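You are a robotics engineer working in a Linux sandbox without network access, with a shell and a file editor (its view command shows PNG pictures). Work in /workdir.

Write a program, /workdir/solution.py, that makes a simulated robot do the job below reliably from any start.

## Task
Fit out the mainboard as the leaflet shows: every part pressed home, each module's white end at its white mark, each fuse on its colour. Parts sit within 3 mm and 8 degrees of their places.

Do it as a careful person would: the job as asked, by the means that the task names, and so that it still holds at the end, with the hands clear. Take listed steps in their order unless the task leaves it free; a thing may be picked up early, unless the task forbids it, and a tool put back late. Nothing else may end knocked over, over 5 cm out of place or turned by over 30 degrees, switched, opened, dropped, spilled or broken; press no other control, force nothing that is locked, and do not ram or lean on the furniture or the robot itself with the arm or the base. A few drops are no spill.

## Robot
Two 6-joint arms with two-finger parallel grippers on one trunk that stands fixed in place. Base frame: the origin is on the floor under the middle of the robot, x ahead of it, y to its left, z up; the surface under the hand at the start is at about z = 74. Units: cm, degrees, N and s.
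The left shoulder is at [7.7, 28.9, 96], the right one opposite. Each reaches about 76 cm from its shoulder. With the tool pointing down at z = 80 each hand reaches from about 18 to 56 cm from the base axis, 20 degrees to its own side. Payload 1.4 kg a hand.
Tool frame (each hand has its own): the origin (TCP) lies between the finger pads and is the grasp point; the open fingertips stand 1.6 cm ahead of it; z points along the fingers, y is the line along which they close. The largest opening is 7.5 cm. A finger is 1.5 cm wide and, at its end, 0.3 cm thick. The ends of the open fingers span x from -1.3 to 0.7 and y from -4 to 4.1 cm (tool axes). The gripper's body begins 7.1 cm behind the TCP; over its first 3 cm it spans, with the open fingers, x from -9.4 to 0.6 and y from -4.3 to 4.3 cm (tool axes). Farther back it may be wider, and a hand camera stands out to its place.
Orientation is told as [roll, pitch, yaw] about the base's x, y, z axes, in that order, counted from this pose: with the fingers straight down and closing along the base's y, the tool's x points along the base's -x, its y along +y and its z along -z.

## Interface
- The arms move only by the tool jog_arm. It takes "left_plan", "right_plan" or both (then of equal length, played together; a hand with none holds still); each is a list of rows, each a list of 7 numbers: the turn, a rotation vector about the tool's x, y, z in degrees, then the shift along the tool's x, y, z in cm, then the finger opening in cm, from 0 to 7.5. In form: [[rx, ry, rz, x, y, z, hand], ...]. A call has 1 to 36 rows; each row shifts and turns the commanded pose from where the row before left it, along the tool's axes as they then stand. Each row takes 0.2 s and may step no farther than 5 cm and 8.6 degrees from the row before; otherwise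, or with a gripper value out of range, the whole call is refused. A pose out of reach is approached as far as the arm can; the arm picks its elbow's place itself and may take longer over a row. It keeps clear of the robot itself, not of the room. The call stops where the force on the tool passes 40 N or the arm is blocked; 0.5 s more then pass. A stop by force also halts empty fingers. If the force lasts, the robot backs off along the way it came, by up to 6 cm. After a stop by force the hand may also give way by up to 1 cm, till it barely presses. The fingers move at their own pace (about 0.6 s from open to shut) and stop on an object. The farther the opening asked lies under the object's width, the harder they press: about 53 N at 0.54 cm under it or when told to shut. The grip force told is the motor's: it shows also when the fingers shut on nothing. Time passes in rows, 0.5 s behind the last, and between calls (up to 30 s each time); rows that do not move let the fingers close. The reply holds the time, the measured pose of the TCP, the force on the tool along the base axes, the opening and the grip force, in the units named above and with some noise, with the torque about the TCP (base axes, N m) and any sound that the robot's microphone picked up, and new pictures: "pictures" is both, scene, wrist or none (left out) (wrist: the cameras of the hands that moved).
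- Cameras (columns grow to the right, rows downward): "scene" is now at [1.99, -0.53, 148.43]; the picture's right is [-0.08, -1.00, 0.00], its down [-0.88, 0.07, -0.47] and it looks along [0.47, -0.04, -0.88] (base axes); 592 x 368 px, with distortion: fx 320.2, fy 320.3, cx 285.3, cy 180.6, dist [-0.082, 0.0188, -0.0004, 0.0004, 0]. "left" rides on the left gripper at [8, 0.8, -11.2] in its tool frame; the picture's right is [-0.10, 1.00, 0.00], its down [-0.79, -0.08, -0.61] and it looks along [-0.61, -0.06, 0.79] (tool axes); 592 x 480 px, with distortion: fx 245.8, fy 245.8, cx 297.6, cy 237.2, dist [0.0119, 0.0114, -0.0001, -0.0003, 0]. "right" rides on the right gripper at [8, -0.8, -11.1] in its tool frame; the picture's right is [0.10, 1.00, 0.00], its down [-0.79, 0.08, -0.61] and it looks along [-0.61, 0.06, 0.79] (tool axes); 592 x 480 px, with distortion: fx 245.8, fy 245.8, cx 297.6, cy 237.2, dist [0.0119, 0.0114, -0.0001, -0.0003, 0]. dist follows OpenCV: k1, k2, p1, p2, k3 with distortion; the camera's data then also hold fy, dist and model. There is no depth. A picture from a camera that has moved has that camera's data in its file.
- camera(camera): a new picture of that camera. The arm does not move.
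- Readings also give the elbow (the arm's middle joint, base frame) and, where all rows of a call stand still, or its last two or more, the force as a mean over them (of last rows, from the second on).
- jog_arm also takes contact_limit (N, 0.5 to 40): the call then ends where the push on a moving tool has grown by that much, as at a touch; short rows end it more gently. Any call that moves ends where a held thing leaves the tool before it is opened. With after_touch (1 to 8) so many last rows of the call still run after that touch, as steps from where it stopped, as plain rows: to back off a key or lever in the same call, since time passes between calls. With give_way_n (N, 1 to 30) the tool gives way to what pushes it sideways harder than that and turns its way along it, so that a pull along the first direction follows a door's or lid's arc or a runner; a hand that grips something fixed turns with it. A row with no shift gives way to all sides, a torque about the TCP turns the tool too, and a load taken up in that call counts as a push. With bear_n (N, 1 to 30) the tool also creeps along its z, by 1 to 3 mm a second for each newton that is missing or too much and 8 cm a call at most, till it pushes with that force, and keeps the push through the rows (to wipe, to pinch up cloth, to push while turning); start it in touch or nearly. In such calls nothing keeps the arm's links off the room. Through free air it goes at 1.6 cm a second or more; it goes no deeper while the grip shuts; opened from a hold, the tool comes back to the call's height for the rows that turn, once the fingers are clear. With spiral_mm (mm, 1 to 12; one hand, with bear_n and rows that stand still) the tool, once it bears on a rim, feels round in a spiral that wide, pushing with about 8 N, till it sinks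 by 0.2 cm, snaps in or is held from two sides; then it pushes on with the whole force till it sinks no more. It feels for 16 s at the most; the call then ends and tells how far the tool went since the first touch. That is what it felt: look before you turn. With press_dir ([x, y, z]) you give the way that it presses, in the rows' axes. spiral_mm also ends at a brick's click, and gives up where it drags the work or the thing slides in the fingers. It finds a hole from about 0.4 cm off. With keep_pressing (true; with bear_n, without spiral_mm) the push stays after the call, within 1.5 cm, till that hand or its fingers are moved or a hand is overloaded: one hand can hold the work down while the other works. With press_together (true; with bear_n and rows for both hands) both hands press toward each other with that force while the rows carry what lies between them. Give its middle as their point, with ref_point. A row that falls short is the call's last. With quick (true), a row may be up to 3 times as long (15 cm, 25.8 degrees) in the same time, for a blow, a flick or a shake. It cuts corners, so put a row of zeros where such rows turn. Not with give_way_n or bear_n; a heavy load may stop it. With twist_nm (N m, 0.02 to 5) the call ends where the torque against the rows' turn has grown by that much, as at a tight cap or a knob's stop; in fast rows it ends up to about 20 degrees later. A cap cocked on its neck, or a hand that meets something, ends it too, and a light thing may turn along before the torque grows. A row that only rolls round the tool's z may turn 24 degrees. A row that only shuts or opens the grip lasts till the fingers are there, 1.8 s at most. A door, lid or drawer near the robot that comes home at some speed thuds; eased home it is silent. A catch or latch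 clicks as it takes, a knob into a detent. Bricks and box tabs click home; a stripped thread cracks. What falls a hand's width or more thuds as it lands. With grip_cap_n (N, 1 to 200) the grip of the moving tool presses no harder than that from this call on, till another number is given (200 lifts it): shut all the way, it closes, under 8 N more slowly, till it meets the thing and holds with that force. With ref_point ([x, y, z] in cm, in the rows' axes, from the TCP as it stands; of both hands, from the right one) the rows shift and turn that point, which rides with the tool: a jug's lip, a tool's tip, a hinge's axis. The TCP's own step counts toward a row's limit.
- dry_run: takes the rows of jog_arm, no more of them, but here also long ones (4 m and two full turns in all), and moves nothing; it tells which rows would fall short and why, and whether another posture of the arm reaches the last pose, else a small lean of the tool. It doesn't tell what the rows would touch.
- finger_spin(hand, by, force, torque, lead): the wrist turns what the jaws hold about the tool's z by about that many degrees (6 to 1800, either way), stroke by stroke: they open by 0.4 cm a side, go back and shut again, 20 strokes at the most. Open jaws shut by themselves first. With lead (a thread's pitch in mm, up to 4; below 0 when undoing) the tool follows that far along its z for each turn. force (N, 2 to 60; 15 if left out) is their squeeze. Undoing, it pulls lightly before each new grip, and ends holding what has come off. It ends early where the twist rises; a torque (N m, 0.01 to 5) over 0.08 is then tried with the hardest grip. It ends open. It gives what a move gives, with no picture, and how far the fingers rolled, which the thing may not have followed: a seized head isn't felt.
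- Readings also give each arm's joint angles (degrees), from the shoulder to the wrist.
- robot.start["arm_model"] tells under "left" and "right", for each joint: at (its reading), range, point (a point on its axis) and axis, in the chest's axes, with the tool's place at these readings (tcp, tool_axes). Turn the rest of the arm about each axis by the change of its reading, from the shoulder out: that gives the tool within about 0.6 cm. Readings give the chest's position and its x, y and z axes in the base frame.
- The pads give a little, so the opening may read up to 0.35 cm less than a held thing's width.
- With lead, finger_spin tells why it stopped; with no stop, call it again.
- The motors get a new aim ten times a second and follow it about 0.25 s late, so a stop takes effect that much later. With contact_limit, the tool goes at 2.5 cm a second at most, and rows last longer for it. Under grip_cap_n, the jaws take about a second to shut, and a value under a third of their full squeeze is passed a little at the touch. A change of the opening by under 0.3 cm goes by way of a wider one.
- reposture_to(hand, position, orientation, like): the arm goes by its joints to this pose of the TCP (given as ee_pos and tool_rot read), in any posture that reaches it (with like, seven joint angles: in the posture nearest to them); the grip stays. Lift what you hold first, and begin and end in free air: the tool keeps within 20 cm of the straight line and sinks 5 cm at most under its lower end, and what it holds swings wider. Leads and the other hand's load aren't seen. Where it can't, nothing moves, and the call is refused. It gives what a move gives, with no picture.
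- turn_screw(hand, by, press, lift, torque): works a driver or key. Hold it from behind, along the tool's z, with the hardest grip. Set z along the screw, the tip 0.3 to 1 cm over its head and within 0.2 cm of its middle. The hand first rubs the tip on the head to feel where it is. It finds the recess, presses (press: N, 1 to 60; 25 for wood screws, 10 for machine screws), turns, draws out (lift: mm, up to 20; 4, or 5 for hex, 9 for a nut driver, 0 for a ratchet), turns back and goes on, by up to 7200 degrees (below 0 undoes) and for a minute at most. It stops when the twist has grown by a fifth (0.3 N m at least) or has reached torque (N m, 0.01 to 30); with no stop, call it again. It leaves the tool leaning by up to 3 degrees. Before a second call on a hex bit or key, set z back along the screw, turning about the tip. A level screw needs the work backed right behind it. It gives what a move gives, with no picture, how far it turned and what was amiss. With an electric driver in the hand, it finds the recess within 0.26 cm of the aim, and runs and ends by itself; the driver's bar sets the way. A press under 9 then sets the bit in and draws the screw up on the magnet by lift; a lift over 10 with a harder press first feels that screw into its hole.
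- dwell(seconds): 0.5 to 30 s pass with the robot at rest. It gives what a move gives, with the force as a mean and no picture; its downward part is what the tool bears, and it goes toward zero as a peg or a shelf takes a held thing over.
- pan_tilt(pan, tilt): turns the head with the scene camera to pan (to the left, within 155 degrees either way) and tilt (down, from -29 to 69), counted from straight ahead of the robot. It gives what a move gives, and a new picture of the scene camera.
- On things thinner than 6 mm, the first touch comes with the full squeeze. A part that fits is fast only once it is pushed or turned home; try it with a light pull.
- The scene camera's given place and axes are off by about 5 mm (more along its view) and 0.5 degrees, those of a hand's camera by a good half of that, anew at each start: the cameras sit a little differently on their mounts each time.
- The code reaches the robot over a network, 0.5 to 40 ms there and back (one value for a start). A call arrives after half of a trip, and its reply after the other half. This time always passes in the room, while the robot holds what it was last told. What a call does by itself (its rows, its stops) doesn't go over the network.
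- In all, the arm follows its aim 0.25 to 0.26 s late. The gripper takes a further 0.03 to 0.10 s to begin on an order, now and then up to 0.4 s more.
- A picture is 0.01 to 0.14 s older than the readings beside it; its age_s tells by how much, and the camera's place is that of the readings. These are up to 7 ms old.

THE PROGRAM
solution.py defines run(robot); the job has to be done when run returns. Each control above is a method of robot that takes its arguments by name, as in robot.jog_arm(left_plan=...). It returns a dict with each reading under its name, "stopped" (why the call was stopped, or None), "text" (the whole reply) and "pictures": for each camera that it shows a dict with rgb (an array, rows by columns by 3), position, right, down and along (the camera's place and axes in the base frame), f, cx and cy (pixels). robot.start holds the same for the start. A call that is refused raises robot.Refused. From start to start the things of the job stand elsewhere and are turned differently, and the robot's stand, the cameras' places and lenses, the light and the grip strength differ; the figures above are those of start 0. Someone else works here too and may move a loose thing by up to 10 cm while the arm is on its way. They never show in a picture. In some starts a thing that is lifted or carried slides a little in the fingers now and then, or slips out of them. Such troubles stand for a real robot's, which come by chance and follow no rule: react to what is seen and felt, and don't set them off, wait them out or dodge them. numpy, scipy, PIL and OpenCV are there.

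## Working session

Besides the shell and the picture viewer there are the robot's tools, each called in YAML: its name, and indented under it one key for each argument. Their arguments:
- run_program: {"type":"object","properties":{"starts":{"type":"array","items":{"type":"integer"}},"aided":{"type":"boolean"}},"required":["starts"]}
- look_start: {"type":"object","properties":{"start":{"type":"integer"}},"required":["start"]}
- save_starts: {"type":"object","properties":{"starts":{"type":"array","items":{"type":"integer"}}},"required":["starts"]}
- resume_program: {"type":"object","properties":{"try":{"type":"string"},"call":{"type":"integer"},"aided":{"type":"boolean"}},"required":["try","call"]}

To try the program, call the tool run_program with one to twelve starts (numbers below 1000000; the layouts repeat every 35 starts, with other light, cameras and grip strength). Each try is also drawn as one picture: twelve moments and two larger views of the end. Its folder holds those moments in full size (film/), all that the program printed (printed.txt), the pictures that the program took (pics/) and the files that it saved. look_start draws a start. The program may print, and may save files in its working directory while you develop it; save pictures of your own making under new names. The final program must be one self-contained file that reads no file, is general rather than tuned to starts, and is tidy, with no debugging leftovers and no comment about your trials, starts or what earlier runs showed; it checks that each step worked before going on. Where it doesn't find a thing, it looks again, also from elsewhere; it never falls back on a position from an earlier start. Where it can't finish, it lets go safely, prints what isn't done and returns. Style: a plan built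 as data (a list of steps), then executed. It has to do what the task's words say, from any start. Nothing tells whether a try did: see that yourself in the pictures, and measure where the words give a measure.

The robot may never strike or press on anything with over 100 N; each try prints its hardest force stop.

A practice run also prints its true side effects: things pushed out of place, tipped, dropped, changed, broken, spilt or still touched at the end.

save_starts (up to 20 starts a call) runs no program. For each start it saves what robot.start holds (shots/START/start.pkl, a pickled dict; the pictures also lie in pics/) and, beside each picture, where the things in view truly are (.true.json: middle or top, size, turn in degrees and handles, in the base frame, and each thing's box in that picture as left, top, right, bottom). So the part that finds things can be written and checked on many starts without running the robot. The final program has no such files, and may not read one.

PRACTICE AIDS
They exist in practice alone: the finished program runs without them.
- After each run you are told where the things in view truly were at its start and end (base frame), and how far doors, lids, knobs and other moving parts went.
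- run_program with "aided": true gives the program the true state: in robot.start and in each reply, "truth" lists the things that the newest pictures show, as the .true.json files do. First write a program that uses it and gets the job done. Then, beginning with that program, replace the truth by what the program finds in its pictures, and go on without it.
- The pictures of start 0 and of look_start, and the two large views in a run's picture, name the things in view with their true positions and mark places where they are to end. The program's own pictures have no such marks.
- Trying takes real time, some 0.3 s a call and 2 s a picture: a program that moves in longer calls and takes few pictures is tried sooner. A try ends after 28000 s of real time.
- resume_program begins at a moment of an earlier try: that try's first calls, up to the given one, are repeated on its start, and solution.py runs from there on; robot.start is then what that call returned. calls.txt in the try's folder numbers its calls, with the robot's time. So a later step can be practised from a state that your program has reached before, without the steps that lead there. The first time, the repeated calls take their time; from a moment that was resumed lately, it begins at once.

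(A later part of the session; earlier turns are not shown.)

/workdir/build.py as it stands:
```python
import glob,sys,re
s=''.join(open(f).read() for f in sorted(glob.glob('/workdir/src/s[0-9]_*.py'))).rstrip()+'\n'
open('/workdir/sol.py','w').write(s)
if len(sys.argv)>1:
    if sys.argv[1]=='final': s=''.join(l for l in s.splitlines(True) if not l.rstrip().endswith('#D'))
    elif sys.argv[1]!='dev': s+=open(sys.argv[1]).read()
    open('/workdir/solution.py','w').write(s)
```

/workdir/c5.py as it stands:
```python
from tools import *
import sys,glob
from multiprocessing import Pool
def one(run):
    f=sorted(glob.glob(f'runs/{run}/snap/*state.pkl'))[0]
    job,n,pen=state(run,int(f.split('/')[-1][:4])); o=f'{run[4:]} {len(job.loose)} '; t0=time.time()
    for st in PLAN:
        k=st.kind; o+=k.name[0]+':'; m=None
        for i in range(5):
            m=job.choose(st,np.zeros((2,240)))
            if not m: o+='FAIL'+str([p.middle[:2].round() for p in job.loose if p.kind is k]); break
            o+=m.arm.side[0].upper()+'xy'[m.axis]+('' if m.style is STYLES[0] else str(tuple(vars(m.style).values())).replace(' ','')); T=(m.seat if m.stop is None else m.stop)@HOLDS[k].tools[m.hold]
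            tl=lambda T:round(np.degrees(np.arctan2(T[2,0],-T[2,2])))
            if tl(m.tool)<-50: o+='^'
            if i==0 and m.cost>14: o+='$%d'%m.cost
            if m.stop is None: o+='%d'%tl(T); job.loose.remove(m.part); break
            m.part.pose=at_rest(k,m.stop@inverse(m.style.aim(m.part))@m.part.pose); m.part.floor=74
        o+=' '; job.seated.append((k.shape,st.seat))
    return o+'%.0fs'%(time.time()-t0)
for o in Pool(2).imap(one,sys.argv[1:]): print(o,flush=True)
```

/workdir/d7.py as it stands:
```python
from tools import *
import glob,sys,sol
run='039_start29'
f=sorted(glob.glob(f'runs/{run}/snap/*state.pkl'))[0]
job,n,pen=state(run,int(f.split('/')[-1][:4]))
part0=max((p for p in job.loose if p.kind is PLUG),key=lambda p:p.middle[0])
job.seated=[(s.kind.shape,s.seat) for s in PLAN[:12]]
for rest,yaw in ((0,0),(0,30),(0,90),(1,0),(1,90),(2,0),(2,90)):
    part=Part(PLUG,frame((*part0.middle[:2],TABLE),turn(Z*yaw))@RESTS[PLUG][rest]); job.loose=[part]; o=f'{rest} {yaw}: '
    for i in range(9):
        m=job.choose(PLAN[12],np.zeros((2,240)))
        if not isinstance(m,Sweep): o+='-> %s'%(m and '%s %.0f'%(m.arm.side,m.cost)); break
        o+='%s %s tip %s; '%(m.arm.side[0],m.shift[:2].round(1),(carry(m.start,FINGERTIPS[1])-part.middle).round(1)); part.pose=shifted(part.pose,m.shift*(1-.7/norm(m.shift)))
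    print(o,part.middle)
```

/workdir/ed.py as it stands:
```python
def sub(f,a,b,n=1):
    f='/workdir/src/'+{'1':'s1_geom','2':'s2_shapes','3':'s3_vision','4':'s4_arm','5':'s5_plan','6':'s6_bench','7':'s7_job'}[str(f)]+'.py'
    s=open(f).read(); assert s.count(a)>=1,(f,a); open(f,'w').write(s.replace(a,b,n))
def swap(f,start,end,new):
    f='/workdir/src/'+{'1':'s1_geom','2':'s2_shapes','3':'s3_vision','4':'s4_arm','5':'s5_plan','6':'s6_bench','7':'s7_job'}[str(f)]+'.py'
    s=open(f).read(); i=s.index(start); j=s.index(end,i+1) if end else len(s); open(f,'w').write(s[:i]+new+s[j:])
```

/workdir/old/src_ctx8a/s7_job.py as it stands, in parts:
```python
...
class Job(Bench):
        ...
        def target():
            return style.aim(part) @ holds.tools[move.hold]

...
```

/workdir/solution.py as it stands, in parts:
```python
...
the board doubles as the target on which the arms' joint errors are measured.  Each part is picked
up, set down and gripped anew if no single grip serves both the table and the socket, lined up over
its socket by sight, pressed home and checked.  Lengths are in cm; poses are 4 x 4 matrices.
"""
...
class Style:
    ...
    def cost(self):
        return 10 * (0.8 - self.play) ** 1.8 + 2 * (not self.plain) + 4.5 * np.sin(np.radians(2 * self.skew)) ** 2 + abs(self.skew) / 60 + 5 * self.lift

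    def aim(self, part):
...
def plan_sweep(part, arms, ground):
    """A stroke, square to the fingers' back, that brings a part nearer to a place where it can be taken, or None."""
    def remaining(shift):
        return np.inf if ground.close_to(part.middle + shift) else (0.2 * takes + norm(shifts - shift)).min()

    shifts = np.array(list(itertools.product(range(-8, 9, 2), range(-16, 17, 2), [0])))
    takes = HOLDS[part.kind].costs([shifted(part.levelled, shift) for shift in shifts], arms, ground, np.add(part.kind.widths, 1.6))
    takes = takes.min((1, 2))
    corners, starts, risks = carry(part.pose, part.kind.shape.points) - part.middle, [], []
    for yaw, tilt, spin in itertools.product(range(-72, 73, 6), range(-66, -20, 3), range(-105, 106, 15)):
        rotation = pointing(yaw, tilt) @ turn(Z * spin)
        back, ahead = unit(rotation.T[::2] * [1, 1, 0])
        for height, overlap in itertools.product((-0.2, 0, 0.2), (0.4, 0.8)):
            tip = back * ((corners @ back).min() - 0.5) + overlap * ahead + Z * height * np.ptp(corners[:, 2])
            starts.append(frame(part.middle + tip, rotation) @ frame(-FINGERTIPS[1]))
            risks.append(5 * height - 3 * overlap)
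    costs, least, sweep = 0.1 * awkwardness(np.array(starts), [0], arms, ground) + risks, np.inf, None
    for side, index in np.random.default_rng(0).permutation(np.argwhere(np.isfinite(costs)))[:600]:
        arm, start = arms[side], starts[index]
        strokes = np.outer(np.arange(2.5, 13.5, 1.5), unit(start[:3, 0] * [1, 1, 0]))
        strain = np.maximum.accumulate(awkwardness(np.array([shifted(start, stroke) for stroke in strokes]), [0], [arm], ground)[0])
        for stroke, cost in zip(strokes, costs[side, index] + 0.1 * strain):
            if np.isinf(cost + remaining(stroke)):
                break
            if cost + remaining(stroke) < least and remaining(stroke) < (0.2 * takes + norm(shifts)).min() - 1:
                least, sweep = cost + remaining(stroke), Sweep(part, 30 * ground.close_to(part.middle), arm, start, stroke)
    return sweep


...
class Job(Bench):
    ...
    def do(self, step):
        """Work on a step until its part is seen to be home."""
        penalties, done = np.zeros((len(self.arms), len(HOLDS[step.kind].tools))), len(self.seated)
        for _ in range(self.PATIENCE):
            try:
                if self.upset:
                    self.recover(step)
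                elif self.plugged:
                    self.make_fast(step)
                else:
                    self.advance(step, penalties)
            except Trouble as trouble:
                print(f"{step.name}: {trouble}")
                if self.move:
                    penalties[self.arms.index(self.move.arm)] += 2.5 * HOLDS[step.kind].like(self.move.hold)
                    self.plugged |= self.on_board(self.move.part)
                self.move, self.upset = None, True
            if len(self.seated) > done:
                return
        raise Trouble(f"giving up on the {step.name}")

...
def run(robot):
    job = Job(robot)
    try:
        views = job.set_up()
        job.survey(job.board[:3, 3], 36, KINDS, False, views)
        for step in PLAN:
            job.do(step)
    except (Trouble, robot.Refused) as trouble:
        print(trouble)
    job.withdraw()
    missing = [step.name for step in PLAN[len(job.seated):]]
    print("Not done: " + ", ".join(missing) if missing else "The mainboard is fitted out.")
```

View /workdir/v/a.png

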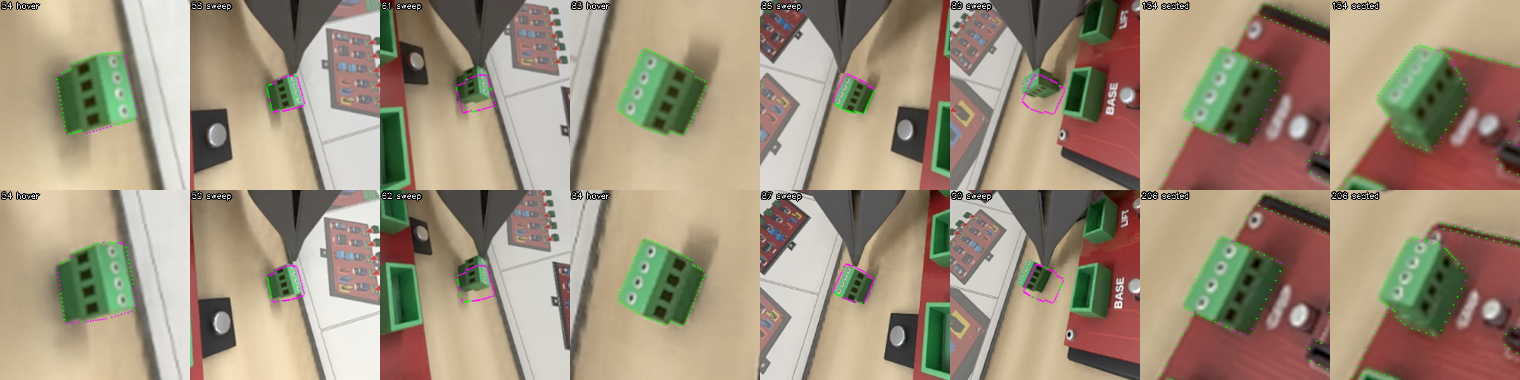

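```bash
cd /workdir && python3 - <<'E'
from ed import *
sub(5,"""    for side, index in np.random.default_rng(0).permutation(np.argwhere(np.isfinite(costs)))[:600]:
""","""    possible = np.argwhere(np.isfinite(costs))
    for side, index in possible[::len(possible) // 600 * 2 + 1]:
""")
sub(1,"""up, set down and gripped anew if no single grip serves both the table and the socket, lined up over
its socket by sight, pressed home and checked.  Lengths are in cm; poses are 4 x 4 matrices.""",
"""up (swept nearer first if it is out of reach), set down and gripped anew if no single grip serves
both the table and the socket, lined up over its socket by sight, pressed home and checked.
Lengths are in cm; poses are 4 x 4 matrices.""")
E
python3 build.py final && cp -r src old/src_ctx11b && cat > lint.py <<'E'
import ast,re,collections
s=open('solution.py').read(); t=ast.parse(s)
words=collections.Counter(re.findall(r'[A-Za-z_]\w*',s))
for n in ast.walk(t):
    if isinstance(n,(ast.FunctionDef,ast.ClassDef)) and words[n.name]<2 and not n.name.startswith('__'): print('unused def',n.name)
    if isinstance(n,ast.FunctionDef):
        st={x.id for x in ast.walk(n) if isinstance(x,ast.Name) and isinstance(x.ctx,ast.Store)}|{a.arg for a in n.args.args}
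        ld={x.id for x in ast.walk(n) if isinstance(x,ast.Name) and isinstance(x.ctx,ast.Load)}|{x.target.id for x in ast.walk(n) if isinstance(x,ast.AugAssign) and isinstance(x.target,ast.Name)}
        if st-ld-{'_','self'}: print('unused var',n.name,st-ld-{'_','self'})
    if isinstance(n,ast.Attribute) and isinstance(n.ctx,ast.Store) and words[n.attr]<2: print('unused attr',n.attr)
    if isinstance(n,(ast.Import,ast.ImportFrom)):
        for a in n.names:
            if words[a.asname or a.name]<2: print('unused import',a.name)
for n in t.body:
    if isinstance(n,ast.Assign):
        for x in ast.walk(n):
            if isinstance(x,ast.Name) and isinstance(x.ctx,ast.Store) and words[x.id]<2: print('unused const',x.id)
import builtins
defined={x.id for x in ast.walk(t) if isinstance(x,ast.Name) and isinstance(x.ctx,ast.Store)}|{a.arg for x in ast.walk(t) if isinstance(x,ast.arguments) for a in x.args+x.kwonlyargs+[b for b in (x.vararg,x.kwarg) if b]}|{x.name for x in ast.walk(t) if isinstance(x,(ast.FunctionDef,ast.ClassDef,ast.ExceptHandler))}|{a.asname or a.name for x in ast.walk(t) if isinstance(x,(ast.Import,ast.ImportFrom)) for a in x.names}|set(dir(builtins))
print('undefined',{x.id for x in ast.walk(t) if isinstance(x,ast.Name)}-defined)
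L=s.splitlines(); print(len(L),'lines; >150:',[i+1 for i,l in enumerate(L) if len(l)>150])
for i,l in enumerate(L):
    if re.match(r'(class|def|@) ?',l) and i>2 and not L[i-1].startswith('@') and (L[i-1] or L[i-2]) and not L[i-2].startswith('#'): print('spacing',i+1,l[:50])
E
python3 lint.py; grep -n "#" solution.py | grep -v "# ---" | cut -c1-170; grep -n "open(\|print(\|sleep\|truth" solution.py | cut -c1-150
```

```text
unused def run
undefined set()
2086 lines; >150: [1148]
156:# A finger's cross-sections along the tool's z: z, least x, most x, inner y and outer y past half the opening.
163:SHELF_EDGE, SHELF_Z = 16.8, (81.5, 85.0)  # the robot's own platform, which juts out over the table
172:# The board's frame lies on the table under its middle: x toward the green sockets, y along their row.
212:    hue: str          # the paint that gives it away
213:    keyed: bool       # whether it has a white end that must face the mark
214:    rim: float        # height of its socket's rim over the table
215:    depth: float      # how far it sinks into the socket
216:    grip: tuple       # the point to take between the pads
217:    widths: tuple     # its size along x and y at that point
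218:    lowest: tuple     # how far down the fingertips reach when they take it upright, across x and across y
442:    slopes: np.ndarray  # the offset that each part of a twist of the model, and a blur bias, explains
486:    share: float  # of the edge points in sight, the share that lies on an edge of the picture
488:    shifts: np.ndarray  # how far from the pose each view has the shape
609:    awry: bool = False  # whether it may lie otherwise than upright on the table
610:    floor: float = TABLE  # the height of the surface that most of it lies on
718:SQUARE = np.array([0, 0, 90, 90, 90, 0.0])  # the posture in which every joint lies along a base axis
793:    # Six joint offsets, the wrist's sag per 10 cm of overhang, and a twist between flange and fingers.
796:    STIFFNESS = np.array([80, 80, 80, 12, 12, 12.0])  # of the joints, in N m a radian
797:    MOST_WOUND = 13.5  # how far the aim may lie from the tool before the robot takes the arm for blocked
798:    STRAIGHTEST = 27   # the least elbow angle; nearer to full stretch the hand strays from its readings
1113:        # A part that is let go a little tipped falls into place; the hand then stands as for a neighbouring hold.
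1115:        self.risks = 2.0 * (self.axes == 0) * (kind is DRIVER)  # a driver's heat sink offers little to hold end on
1138:    play: float  # how far each open finger stands off it
1139:    skew: float  # how far the hand is turned about the vertical
1140:    lift: float  # how much higher it is taken
1172:    stop: np.ndarray  # where to set the part down for another grip; None if it goes straight in
1300:        self.extent = self.inland = np.zeros(self.PLACES.shape[:2], bool)  # the places that may be, and surely are, on the table
1301:        self.clutter = np.zeros(self.PLACES.shape[:2], "f4")  # how high other things stand on them
1576:    at: tuple  # the socket's middle on the board
1693:    PATIENCE = 40  # how many moves, searches and checks one step may take
1698:        self.site = None      # where the hand is at work
1699:        self.upset = False    # whether something has gone wrong there
1700:        self.plugged = False  # whether the next socket may hold its part
1992:            print(f"{step.name}: it sits wrongly")
2056:                print(f"{step.name}: {trouble}")
2083:        print(trouble)
2086:    print("Not done: " + ", ".join(missing) if missing else "The mainboard is fitted out.")
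```

```bash
cd /workdir && python3 - <<'E'
from ed import *
sub(7,"            except Trouble as trouble:\n                print(f\"{step.name}: {trouble}\")","            except (Trouble, ValueError, self.robot.Refused) as trouble:\n                print(f\"{step.name}: {trouble}\")")
sub(7,"    except (Trouble, robot.Refused) as trouble:","    except (Trouble, ValueError, robot.Refused) as trouble:")
sub(5,"""        return 10 * (0.8 - self.play) ** 1.8 + 2 * (not self.plain) + 4.5 * np.sin(np.radians(2 * self.skew)) ** 2 + abs(self.skew) / 60 + 5 * self.lift
""","""        skew_cost = 4.5 * np.sin(np.radians(2 * self.skew)) ** 2 + abs(self.skew) / 60
        return 10 * (0.8 - self.play) ** 1.8 + 2 * (not self.plain) + skew_cost + 5 * self.lift
""")
E
python3 build.py final && python3 lint.py && timeout 300 python3 c5.py 039_start29 2>&1 | tail -3 | cut -c1-200; timeout 200 python3 d7.py | head -3 | cut -c1-200; cp solution.py old/final_v1.py
```

```text
unused def run
undefined set()
2087 lines; >150: []
    raise value
AttributeError: 'Sweep' object has no attribute 'axis'
0 0: l [-1.7 -5.2] tip [0.9 1.5 0.4]; r [  0.2 -10. ] tip [ 0.7  2.  -0.4]; -> right 13 [ 72.3  -12.81  75.  ]
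0 30: l [-1.7 -5.2] tip [0.9 1.5 0.4]; r [  0.2 -10. ] tip [ 0.3  1.9 -0.4]; -> right 13 [ 72.3  -12.81  75.  ]
0 90: l [-1.2 -3.8] tip [0.8 1.2 0.4]; r [  0.8 -13. ] tip [0.6 1.6 0.4]; -> right 22 [ 73.27 -14.36  75.  ]
```

run_program:
  starts: [169,156,161,172,173,174,157,162,142,147]

```text
start 169: the program ran to its end; ended at 1551 s after 834 calls; force stops 0; side effects: none; picture: runs/043_start169/film.png
truly, at the start (base frame, cm): processor module middle [62.5, 24.6, 74.7], turned 161.0 degrees; screen module middle [70.6, 18.7, 74.7], turned -32.0 degrees; driver module middle [43.0, 15.0, 75.1], turned 50.0 degrees; driver module middle [47.2, 23.3, 75.1], turned -73.0 degrees; driver module middle [51.2, 14.9, 75.1], turned 40.0 degrees; driver module middle [52.2, 24.7, 75.1], turned -10.0 degrees; driver module middle [61.7, 16.7, 75.1], turned -31.0 degrees; blue relay middle [42.7, -7.2, 75.1], turned 36.0 degrees; blue relay middle [46.9, 8.1, 75.1], turned 103.0 degrees; red fuse middle [36.2, -1.5, 74.2], turned 151.0 degrees; blue fuse middle [53.2, -14.7, 74.2], turned -170.0 degrees; yellow fuse middle [41.4, -0.2, 74.6], turned -93.0 degrees; terminal plug middle [58.8, -17.9, 75.0], turned -179.0 degrees; terminal plug middle [47.8, -7.2, 75.0], turned -92.0 degrees; terminal plug middle [52.4, 18.9, 75.0], turned -82.0 degrees; terminal plug middle [44.6, -15.9, 75.0], turned -140.0 degrees
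truly, at the end (base frame, cm): processor module middle [54.0, 9.0, 76.3], turned -90.0 degrees; screen module middle [53.8, 4.8, 76.3], turned -90.0 degrees; driver module middle [59.2, 0.5, 76.7], turned -90.0 degrees; driver module middle [59.2, 8.5, 76.7], turned -90.0 degrees; driver module middle [59.2, -3.5, 76.8], turned -90.0 degrees; driver module middle [59.2, 4.5, 76.7], turned -90.0 degrees; driver module middle [59.2, -7.5, 76.8], turned -91.0 degrees; blue relay middle [55.7, 0.0, 76.7], turned 90.0 degrees; blue relay middle [52.4, 0.0, 76.7], turned 90.0 degrees; red fuse middle [53.9, -3.9, 76.6], turned 89.0 degrees; blue fuse middle [54.0, -6.2, 76.5], turned 90.0 degrees; yellow fuse middle [54.0, -8.5, 76.5], turned 90.0 degrees; terminal plug middle [63.5, -3.5, 76.6], turned -90.0 degrees; terminal plug middle [63.5, 4.5, 76.6], turned -90.0 degrees; terminal plug middle [63.5, 8.5, 76.6], turned -90.0 degrees; terminal plug middle [63.5, 0.5, 76.7], turned -87.0 degrees
terminal plug 1: the left hand fell short
terminal plug 3: it sits wrongly
terminal plug 3: the right hand fell short
The mainboard is fitted out.

start 156: the program ran to its end; ended at 1151 s after 615 calls; force stops 0; side effects: none; picture: runs/043_start156/film.png
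truly, at the start (base frame, cm): processor module middle [61.5, 31.1, 74.7], turned -55.0 degrees; screen module middle [60.5, 22.9, 74.7], turned -130.0 degrees; driver module middle [37.4, 28.0, 75.1], turned -69.0 degrees; driver module middle [51.1, 32.5, 75.1], turned -62.0 degrees; driver module middle [52.5, 25.1, 75.1], turned -173.0 degrees; driver module middle [40.4, 32.0, 75.1], turned -114.0 degrees; driver module middle [56.0, 32.1, 75.1], turned 119.0 degrees; blue relay middle [32.1, 24.0, 75.1], turned 163.0 degrees; blue relay middle [32.3, 1.7, 75.1], turned 34.0 degrees; red fuse middle [41.5, 15.8, 74.2], turned 177.0 degrees; blue fuse middle [37.1, -1.4, 74.2], turned -146.0 degrees; yellow fuse middle [42.8, 27.4, 74.2], turned 45.0 degrees; terminal plug middle [41.2, 21.7, 75.0], turned -33.0 degrees; terminal plug middle [47.5, -1.6, 75.0], turned 107.0 degrees; terminal plug middle [48.7, -11.3, 75.0], turned -41.0 degrees; terminal plug middle [41.3, -0.9, 75.0], turned -173.0 degrees
truly, at the end (base frame, cm): processor module middle [48.9, 19.0, 76.3], turned -90.0 degrees; screen module middle [48.8, 14.8, 76.3], turned -90.0 degrees; driver module middle [54.2, 18.5, 76.7], turned -90.0 degrees; driver module middle [54.2, 6.5, 76.7], turned -90.0 degrees; driver module middle [54.2, 10.5, 76.7], turned -90.0 degrees; driver module middle [54.2, 14.5, 76.7], turned -90.0 degrees; driver module middle [54.2, 2.5, 76.7], turned -90.0 degrees; blue relay middle [47.4, 10.0, 76.8], turned 90.0 degrees; blue relay middle [50.7, 10.0, 76.7], turned 91.0 degrees; red fuse middle [49.0, 6.1, 76.6], turned -90.0 degrees; blue fuse middle [49.0, 3.8, 76.6], turned 91.0 degrees; yellow fuse middle [49.0, 1.5, 76.6], turned 90.0 degrees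; terminal plug middle [58.5, 14.5, 76.6], turned -90.0 degrees; terminal plug middle [58.5, 2.5, 76.6], turned -89.0 degrees; terminal plug middle [58.5, 6.5, 76.7], turned -90.0 degrees; terminal plug middle [58.5, 18.5, 76.6], turned -90.0 degrees
The mainboard is fitted out.

start 161: the program ran to its end; ended at 1514 s after 749 calls; force stops 1, the hardest at 40 N; side effects: none; picture: runs/043_start161/film.png
truly, at the start (base frame, cm): processor module middle [32.3, 18.0, 74.7], turned -63.0 degrees; screen module middle [43.7, 21.8, 74.7], turned -41.0 degrees; driver module middle [26.9, 14.4, 75.1], turned -136.0 degrees; driver module middle [38.8, 24.7, 75.1], turned 75.0 degrees; driver module middle [37.5, 19.0, 75.1], turned -155.0 degrees; driver module middle [24.9, 24.0, 75.1], turned 112.0 degrees; driver module middle [48.2, 15.4, 75.1], turned -105.0 degrees; blue relay middle [53.9, 0.0, 75.1], turned 72.0 degrees; blue relay middle [39.3, -17.9, 75.1], turned 137.0 degrees; red fuse middle [22.7, 6.7, 74.2], turned 141.0 degrees; blue fuse middle [21.6, -0.2, 74.2], turned 94.0 degrees; yellow fuse middle [29.7, 22.3, 74.2], turned 113.0 degrees; terminal plug middle [23.3, 20.3, 75.0], turned 15.0 degrees; terminal plug middle [54.3, -5.1, 75.0], turned -155.0 degrees; terminal plug middle [30.4, 7.8, 75.0], turned 76.0 degrees; terminal plug middle [31.1, 3.9, 75.0], turned 152.0 degrees
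truly, at the end (base frame, cm): processor module middle [39.0, 9.0, 76.3], turned -90.0 degrees; screen module middle [38.8, 4.8, 76.3], turned -90.0 degrees; driver module middle [44.2, -3.5, 76.8], turned -90.0 degrees; driver module middle [44.2, 0.5, 76.7], turned -90.0 degrees; driver module middle [44.2, 8.5, 76.7], turned -90.0 degrees; driver module middle [44.2, -7.5, 76.7], turned -90.0 degrees; driver module middle [44.2, 4.5, 76.7], turned -90.0 degrees; blue relay middle [37.4, 0.0, 76.7], turned 90.0 degrees; blue relay middle [40.7, 0.0, 76.7], turned 90.0 degrees; red fuse middle [39.0, -3.9, 76.5], turned 90.0 degrees; blue fuse middle [39.0, -6.2, 76.5], turned 90.0 degrees; yellow fuse middle [39.0, -8.5, 76.5], turned 90.0 degrees; terminal plug middle [48.5, -7.5, 76.6], turned -90.0 degrees; terminal plug middle [48.5, -3.5, 76.6], turned -90.0 degrees; terminal plug middle [48.5, 0.5, 76.6], turned -90.0 degrees; terminal plug middle [48.5, 8.5, 76.6], turned -90.0 degrees
red fuse: stopped in row 6 (right hand): the force on the tool passed its limit at 40 N (the readings are from after the stop); the commanded pose is now the measured one
yellow fuse: the yellow fuse does not enter its socket
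yellow fuse: the yellow fuse is not in its socket
The mainboard is fitted out.

start 172: the program ran to its end; ended at 1266 s after 675 calls; force stops 2, the hardest at 40 N; side effects: none; picture: runs/043_start172/film.png
truly, at the start (base frame, cm): processor module middle [54.5, 17.7, 74.7], turned -127.0 degrees; screen module middle [55.2, 7.6, 74.7], turned -140.0 degrees; driver module middle [24.0, 8.5, 75.1], turned -106.0 degrees; driver module middle [29.5, 21.8, 75.1], turned -70.0 degrees; driver module middle [31.0, 14.3, 75.1], turned -71.0 degrees; driver module middle [38.6, 24.6, 75.1], turned 98.0 degrees; driver module middle [45.8, 19.9, 75.1], turned 65.0 degrees; blue relay middle [22.4, 16.4, 75.1], turned 121.0 degrees; blue relay middle [34.4, 9.3, 75.1], turned -119.0 degrees; red fuse middle [38.5, -14.5, 74.2], turned -46.0 degrees; blue fuse middle [29.5, -8.4, 74.2], turned -151.0 degrees; yellow fuse middle [19.2, 5.9, 74.2], turned 168.0 degrees; terminal plug middle [47.0, -19.9, 75.0], turned -9.0 degrees; terminal plug middle [43.4, -14.9, 75.0], turned -107.0 degrees; terminal plug middle [54.4, -15.2, 75.0], turned 147.0 degrees; terminal plug middle [34.2, -22.4, 75.0], turned 165.0 degrees
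truly, at the end (base frame, cm): processor module middle [39.0, 9.0, 76.3], turned -90.0 degrees; screen module middle [38.8, 4.8, 76.3], turned -90.0 degrees; driver module middle [44.2, -7.5, 76.7], turned -90.0 degrees; driver module middle [44.2, 4.5, 76.7], turned -90.0 degrees; driver module middle [44.2, 8.5, 76.7], turned -89.0 degrees; driver module middle [44.2, -3.5, 76.7], turned -90.0 degrees; driver module middle [44.2, 0.5, 76.7], turned -90.0 degrees; blue relay middle [40.7, 0.0, 76.7], turned -90.0 degrees; blue relay middle [37.4, 0.0, 76.7], turned -90.0 degrees; red fuse middle [39.0, -3.9, 76.5], turned 90.0 degrees; blue fuse middle [39.0, -6.2, 76.5], turned 91.0 degrees; yellow fuse middle [39.0, -8.5, 76.5], turned 89.0 degrees; terminal plug middle [48.5, 0.5, 76.6], turned -91.0 degrees; terminal plug middle [48.5, 8.5, 76.6], turned -90.0 degrees; terminal plug middle [48.5, -7.5, 76.6], turned 90.0 degrees; terminal plug middle [48.5, 4.5, 76.6], turned 89.0 degrees
The mainboard is fitted out.

start 173: the program ran to its end; ended at 1230 s after 649 calls; force stops 1, the hardest at 40 N; side effects: none; picture: runs/043_start173/film.png
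truly, at the start (base frame, cm): processor module middle [52.4, 36.3, 74.7], turned -101.0 degrees; screen module middle [62.2, 31.6, 74.7], turned 98.0 degrees; driver module middle [32.8, 30.3, 75.1], turned 177.0 degrees; driver module middle [44.8, 33.1, 75.1], turned -39.0 degrees; driver module middle [55.8, 23.0, 75.1], turned 57.0 degrees; driver module middle [45.9, 25.7, 75.1], turned -114.0 degrees; driver module middle [53.7, 30.1, 75.1], turned 30.0 degrees; blue relay middle [45.1, -6.4, 75.1], turned -44.0 degrees; blue relay middle [34.4, 2.2, 75.1], turned 179.0 degrees; red fuse middle [37.3, 25.3, 74.2], turned 79.0 degrees; blue fuse middle [38.8, -1.3, 74.2], turned 52.0 degrees; yellow fuse middle [42.1, 23.0, 74.2], turned -171.0 degrees; terminal plug middle [63.7, 6.0, 75.0], turned 175.0 degrees; terminal plug middle [55.0, -6.8, 75.0], turned -100.0 degrees; terminal plug middle [32.1, -4.9, 75.0], turned -119.0 degrees; terminal plug middle [59.4, -4.4, 75.0], turned 116.0 degrees
truly, at the end (base frame, cm): processor module middle [49.0, 19.0, 76.3], turned -90.0 degrees; screen module middle [48.8, 14.8, 76.3], turned -90.0 degrees; driver module middle [54.2, 14.5, 76.7], turned -90.0 degrees; driver module middle [54.2, 10.5, 76.7], turned -90.0 degrees; driver module middle [54.2, 2.5, 76.7], turned -90.0 degrees; driver module middle [54.2, 18.5, 76.7], turned -90.0 degrees; driver module middle [54.2, 6.5, 76.7], turned -90.0 degrees; blue relay middle [47.4, 10.0, 76.7], turned -90.0 degrees; blue relay middle [50.7, 10.0, 76.7], turned -88.0 degrees; red fuse middle [49.0, 6.1, 76.5], turned -90.0 degrees; blue fuse middle [49.0, 3.8, 76.6], turned 90.0 degrees; yellow fuse middle [49.0, 1.5, 76.5], turned 90.0 degrees; terminal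 plug middle [58.5, 2.5, 76.6], turned -89.0 degrees; terminal plug middle [58.5, 14.5, 76.6], turned -90.0 degrees; terminal plug middle [58.5, 10.6, 76.6], turned -90.0 degrees; terminal plug middle [58.5, 6.5, 76.6], turned 90.0 degrees
driver module 3: the driver module is no longer where it was
The mainboard is fitted out.

start 174: the program did not end by itself; ended at 861 s after 437 calls; force stops 0; side effects: none; picture: runs/043_start174/film.png
truly, at the start (base frame, cm): processor module middle [44.2, 24.5, 74.7], turned -147.0 degrees; screen module middle [50.0, 17.9, 74.7], turned 16.0 degrees; driver module middle [30.8, 8.0, 75.1], turned -22.0 degrees; driver module middle [25.4, 15.6, 75.1], turned -73.0 degrees; driver module middle [41.2, 15.7, 75.1], turned -162.0 degrees; driver module middle [28.2, 22.9, 75.1], turned 120.0 degrees; driver module middle [36.9, 13.8, 75.1], turned 60.0 degrees; blue relay middle [29.7, 17.0, 75.1], turned -138.0 degrees; blue relay middle [59.5, -28.0, 75.1], turned 74.0 degrees; red fuse middle [22.8, -13.9, 74.2], turned -175.0 degrees; blue fuse middle [25.6, -4.6, 74.2], turned -9.0 degrees; yellow fuse middle [24.0, 9.0, 74.2], turned -177.0 degrees; terminal plug middle [28.8, -25.7, 75.0], turned -153.0 degrees; terminal plug middle [28.4, -21.0, 75.0], turned -61.0 degrees; terminal plug middle [34.1, -8.0, 75.0], turned -81.0 degrees; terminal plug middle [39.6, -13.7, 75.0], turned -34.0 degrees
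truly, at the end (base frame, cm): processor module middle [39.0, 9.0, 76.3], turned -90.0 degrees; screen module middle [38.8, 4.8, 76.3], turned -90.0 degrees; driver module middle [44.2, 4.5, 76.7], turned -90.0 degrees; driver module middle [44.2, -7.5, 76.7], turned -90.0 degrees; driver module middle [44.2, 8.5, 76.7], turned -90.0 degrees; driver module middle [44.2, 0.5, 76.7], turned -90.0 degrees; driver module middle [44.2, -3.5, 76.7], turned -90.0 degrees; blue relay middle [40.7, 0.0, 76.7], turned -90.0 degrees; blue relay middle [37.4, 0.0, 76.8], turned 90.0 degrees; red fuse middle [39.0, -3.9, 76.6], turned -90.0 degrees; blue fuse middle [39.2, -7.3, 76.0], turned 90.0 degrees; yellow fuse middle [24.0, 9.0, 74.2], turned -177.0 degrees; terminal plug middle [28.8, -25.7, 75.0], turned -153.0 degrees; terminal plug middle [28.4, -21.0, 75.0], turned -61.0 degrees; terminal plug middle [34.1, -8.0, 75.0], turned -81.0 degrees; terminal plug middle [39.6, -13.7, 75.0], turned -34.0 degrees
blue fuse: it sits wrongly

start 157: the program ran to its end; ended at 1290 s after 658 calls; force stops 0; side effects: none; picture: runs/043_start157/film.png
truly, at the start (base frame, cm): processor module middle [52.1, 24.2, 74.7], turned 127.0 degrees; screen module middle [55.7, 17.1, 74.7], turned -106.0 degrees; driver module middle [33.6, 12.3, 75.1], turned -34.0 degrees; driver module middle [34.4, 21.5, 75.1], turned 117.0 degrees; driver module middle [46.4, 16.1, 75.1], turned -8.0 degrees; driver module middle [39.5, 22.3, 75.1], turned 77.0 degrees; driver module middle [42.1, 17.2, 75.1], turned 35.0 degrees; blue relay middle [30.7, -21.4, 75.1], turned 102.0 degrees; blue relay middle [61.7, -6.4, 75.1], turned 5.0 degrees; red fuse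 middle [35.5, 7.9, 74.2], turned -31.0 degrees; blue fuse middle [27.4, -11.5, 74.2], turned -23.0 degrees; yellow fuse middle [29.2, 13.0, 74.2], turned -171.0 degrees; terminal plug middle [45.3, 12.2, 75.0], turned -176.0 degrees; terminal plug middle [36.8, -3.4, 75.0], turned 79.0 degrees; terminal plug middle [38.3, -18.8, 75.0], turned 33.0 degrees; terminal plug middle [58.3, -18.9, 75.0], turned 95.0 degrees
truly, at the end (base frame, cm): processor module middle [44.0, 9.0, 76.3], turned -90.0 degrees; screen module middle [43.8, 4.8, 76.3], turned -90.0 degrees; driver module middle [49.2, 8.5, 76.7], turned -90.0 degrees; driver module middle [49.2, -3.5, 76.7], turned -90.0 degrees; driver module middle [49.2, 4.5, 76.7], turned -90.0 degrees; driver module middle [49.2, -7.5, 76.7], turned -90.0 degrees; driver module middle [49.2, 0.5, 76.7], turned -90.0 degrees; blue relay middle [45.7, 0.0, 76.7], turned 90.0 degrees; blue relay middle [42.3, 0.0, 76.8], turned 90.0 degrees; terminal plug middle [53.5, -7.5, 76.6], turned 90.0 degrees; terminal plug middle [53.5, 8.5, 76.6], turned 90.0 degrees; terminal plug middle [53.5, 4.5, 76.6], turned 90.0 degrees; terminal plug middle [53.5, -3.5, 76.7], turned 90.0 degrees; terminal plug middle [53.5, 0.5, 76.6], turned -90.0 degrees; battery cover middle [32.0, 46.0, 74.9], turned -84.0 degrees; mailer left front ear middle [30.4, -51.1, 74.1], turned to -0.0 degrees (shut 90.0, open 0.0)
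truly, parts that move: mailer left front ear turns from 90 (shut) to 0 (open) degrees: -0 at the start, -0 to -0 on the way, -0 at the end
The mainboard is fitted out.

start 162: the program ran to its end; ended at 1159 s after 617 calls; force stops 1, the hardest at 40 N; side effects: none; picture: runs/043_start162/film.png
truly, at the start (base frame, cm): processor module middle [46.2, 29.9, 74.7], turned -87.0 degrees; screen module middle [52.4, 11.3, 74.7], turned -96.0 degrees; driver module middle [24.0, 7.9, 75.1], turned 84.0 degrees; driver module middle [23.5, 27.6, 75.1], turned 23.0 degrees; driver module middle [32.7, 18.2, 75.1], turned -15.0 degrees; driver module middle [26.0, 17.6, 75.1], turned -71.0 degrees; driver module middle [46.9, 21.4, 75.1], turned 173.0 degrees; blue relay middle [39.9, -12.9, 75.1], turned 176.0 degrees; blue relay middle [32.4, -15.3, 75.1], turned -168.0 degrees; red fuse middle [21.1, -7.2, 74.4], turned 89.0 degrees; blue fuse middle [26.7, -10.3, 74.2], turned -178.0 degrees; yellow fuse middle [18.6, 7.9, 74.2], turned -106.0 degrees; terminal plug middle [19.0, -12.2, 75.0], turned -166.0 degrees; terminal plug middle [48.8, -20.2, 75.0], turned -48.0 degrees; terminal plug middle [25.9, -14.0, 75.0], turned 88.0 degrees; terminal plug middle [46.2, -13.4, 75.0], turned -107.0 degrees
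truly, at the end (base frame, cm): processor module middle [34.0, 14.0, 76.4], turned -90.0 degrees; screen module middle [33.8, 9.8, 76.3], turned -90.0 degrees; driver module middle [39.2, -2.5, 76.7], turned -90.0 degrees; driver module middle [39.2, 1.5, 76.7], turned -90.0 degrees; driver module middle [39.2, 13.5, 76.7], turned -91.0 degrees; driver module middle [39.2, 5.5, 76.7], turned -90.0 degrees; driver module middle [39.2, 9.5, 76.7], turned -90.0 degrees; blue relay middle [32.4, 5.0, 76.8], turned 90.0 degrees; blue relay middle [35.7, 5.0, 76.7], turned 90.0 degrees; red fuse middle [34.0, 1.1, 76.6], turned -91.0 degrees; blue fuse middle [34.0, -1.2, 76.5], turned -90.0 degrees; yellow fuse middle [34.0, -3.5, 76.5], turned -90.0 degrees; terminal plug middle [43.5, -2.5, 76.6], turned 89.0 degrees; terminal plug middle [43.5, 5.5, 76.6], turned -90.0 degrees; terminal plug middle [43.5, 1.5, 76.6], turned 91.0 degrees; terminal plug middle [43.5, 9.5, 76.6], turned -90.0 degrees
driver module 5: the driver module is not between the fingers
red fuse: the fingers do not get down beside the red fuse
The mainboard is fitted out.

start 142: the program ran to its end; ended at 1100 s after 605 calls; force stops 0; side effects: none; picture: runs/043_start142/film.png
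truly, at the start (base frame, cm): processor module middle [54.9, 25.4, 74.7], turned 24.0 degrees; screen module middle [60.1, 23.1, 74.7], turned -166.0 degrees; driver module middle [31.7, 6.9, 75.1], turned -7.0 degrees; driver module middle [30.5, 26.4, 75.1], turned -104.0 degrees; driver module middle [49.3, 24.1, 75.1], turned 56.0 degrees; driver module middle [39.3, 27.7, 75.1], turned -111.0 degrees; driver module middle [41.8, 20.4, 75.1], turned 2.0 degrees; blue relay middle [37.3, -5.3, 75.1], turned 68.0 degrees; blue relay middle [60.8, -11.0, 75.1], turned 120.0 degrees; red fuse middle [27.1, 5.1, 74.2], turned 139.0 degrees; blue fuse middle [26.5, -8.1, 74.2], turned 68.0 degrees; yellow fuse middle [30.7, 18.4, 74.6], turned -109.0 degrees; terminal plug middle [52.9, -6.5, 75.0], turned -29.0 degrees; terminal plug middle [31.9, -2.4, 75.0], turned -103.0 degrees; terminal plug middle [60.2, -0.5, 75.0], turned -125.0 degrees; terminal plug middle [34.3, -11.6, 75.0], turned -117.0 degrees
truly, at the end (base frame, cm): processor module middle [44.0, 14.0, 76.3], turned -90.0 degrees; screen module middle [43.8, 9.8, 76.3], turned -90.0 degrees; driver module middle [49.2, 5.5, 76.8], turned -90.0 degrees; driver module middle [49.2, 1.5, 76.7], turned -90.0 degrees; driver module middle [49.2, -2.5, 76.7], turned -90.0 degrees; driver module middle [49.2, 13.5, 76.7], turned -90.0 degrees; driver module middle [49.2, 9.5, 76.7], turned -90.0 degrees; blue relay middle [45.7, 5.0, 76.7], turned 90.0 degrees; blue relay middle [42.4, 5.0, 76.8], turned 90.0 degrees; red fuse middle [44.0, 1.1, 76.5], turned -90.0 degrees; blue fuse middle [43.9, -1.2, 76.6], turned 91.0 degrees; yellow fuse middle [44.0, -3.5, 76.5], turned 90.0 degrees; terminal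 plug middle [53.5, -2.5, 76.6], turned -91.0 degrees; terminal plug middle [53.5, 9.5, 76.6], turned -90.0 degrees; terminal plug middle [53.5, 5.5, 76.6], turned -90.0 degrees; terminal plug middle [53.5, 13.5, 76.6], turned -90.0 degrees
The mainboard is fitted out.

start 147: the program ran to its end; ended at 1104 s after 579 calls; force stops 0; side effects: none; picture: runs/043_start147/film.png
truly, at the start (base frame, cm): processor module middle [55.9, 22.6, 74.7], turned -73.0 degrees; screen module middle [62.7, 7.0, 74.7], turned 4.0 degrees; driver module middle [31.0, 1.6, 75.1], turned 51.0 degrees; driver module middle [37.5, 11.1, 75.1], turned -16.0 degrees; driver module middle [37.0, 6.8, 75.1], turned 96.0 degrees; driver module middle [42.1, 10.4, 75.1], turned -113.0 degrees; driver module middle [44.1, 6.1, 75.1], turned 36.0 degrees; blue relay middle [47.4, -24.5, 75.1], turned 67.0 degrees; blue relay middle [58.6, -24.2, 75.1], turned -124.0 degrees; red fuse middle [32.1, -5.2, 74.5], turned 10.0 degrees; blue fuse middle [30.4, -14.8, 74.2], turned 129.0 degrees; yellow fuse middle [30.4, 8.2, 74.2], turned 104.0 degrees; terminal plug middle [31.4, -33.3, 75.0], turned 62.0 degrees; terminal plug middle [43.6, -31.9, 75.0], turned -76.0 degrees; terminal plug middle [58.2, 2.7, 75.0], turned -108.0 degrees; terminal plug middle [25.1, -15.4, 75.0], turned -120.0 degrees
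truly, at the end (base frame, cm): processor module middle [44.0, -1.0, 76.4], turned -90.0 degrees; screen module middle [43.8, -5.2, 76.3], turned -90.0 degrees; driver module middle [49.2, -1.5, 76.7], turned -90.0 degrees; driver module middle [49.2, -5.5, 76.7], turned -90.0 degrees; driver module middle [49.2, -17.5, 76.7], turned -90.0 degrees; driver module middle [49.2, -9.5, 76.7], turned -90.0 degrees; driver module middle [49.2, -13.5, 76.7], turned -90.0 degrees; blue relay middle [45.7, -10.0, 76.8], turned 91.0 degrees; blue relay middle [42.4, -10.0, 76.7], turned -90.0 degrees; red fuse middle [44.0, -13.9, 76.5], turned 90.0 degrees; blue fuse middle [44.0, -16.2, 76.5], turned 90.0 degrees; yellow fuse middle [44.0, -18.5, 76.5], turned 88.0 degrees; terminal plug middle [53.5, -9.5, 76.6], turned -90.0 degrees; terminal plug middle [53.5, -5.5, 76.6], turned -91.0 degrees; terminal plug middle [53.5, -17.5, 76.6], turned 90.0 degrees; terminal plug middle [53.5, -13.5, 76.6], turned 89.0 degrees
The mainboard is fitted out.
```

```bash
cd /workdir; ls runs | tail -20; ls runs/043_start174; cut -c1-200 runs/043_start174/printed.txt | tail -30; tail -30 runs/043_start174/calls.txt | cut -c1-220
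```

```text
040_start111
040_start113
040_start119
040_start129
040_start130
040_start131
041_start29
041_start64
042_start29
042_start64
043_start142
043_start147
043_start156
043_start157
043_start161
043_start162
043_start169
043_start172
043_start173
043_start174
calls.txt
film
film.png
pics
printed.txt
solution.py
blue fuse: it sits wrongly
408 823.9 s camera
409 824.0 s camera
410 828.5 s jog_arm
411 828.5 s camera
412 828.5 s camera
413 833.5 s jog_arm
414 833.5 s camera
415 833.5 s camera
416 835.5 s jog_arm
417 835.6 s camera
418 835.6 s camera
419 841.5 s jog_arm
420 841.6 s camera
421 841.6 s camera
422 843.6 s jog_arm
423 843.7 s camera
424 843.7 s camera
425 849.3 s jog_arm
426 849.3 s camera
427 849.4 s camera
428 851.4 s jog_arm
429 851.5 s camera
430 853.4 s jog_arm
431 854.1 s jog_arm
432 855.1 s jog_arm
433 856.6 s jog_arm
434 856.6 s camera
435 856.7 s camera
436 860.9 s jog_arm
437 861.0 s camera
```

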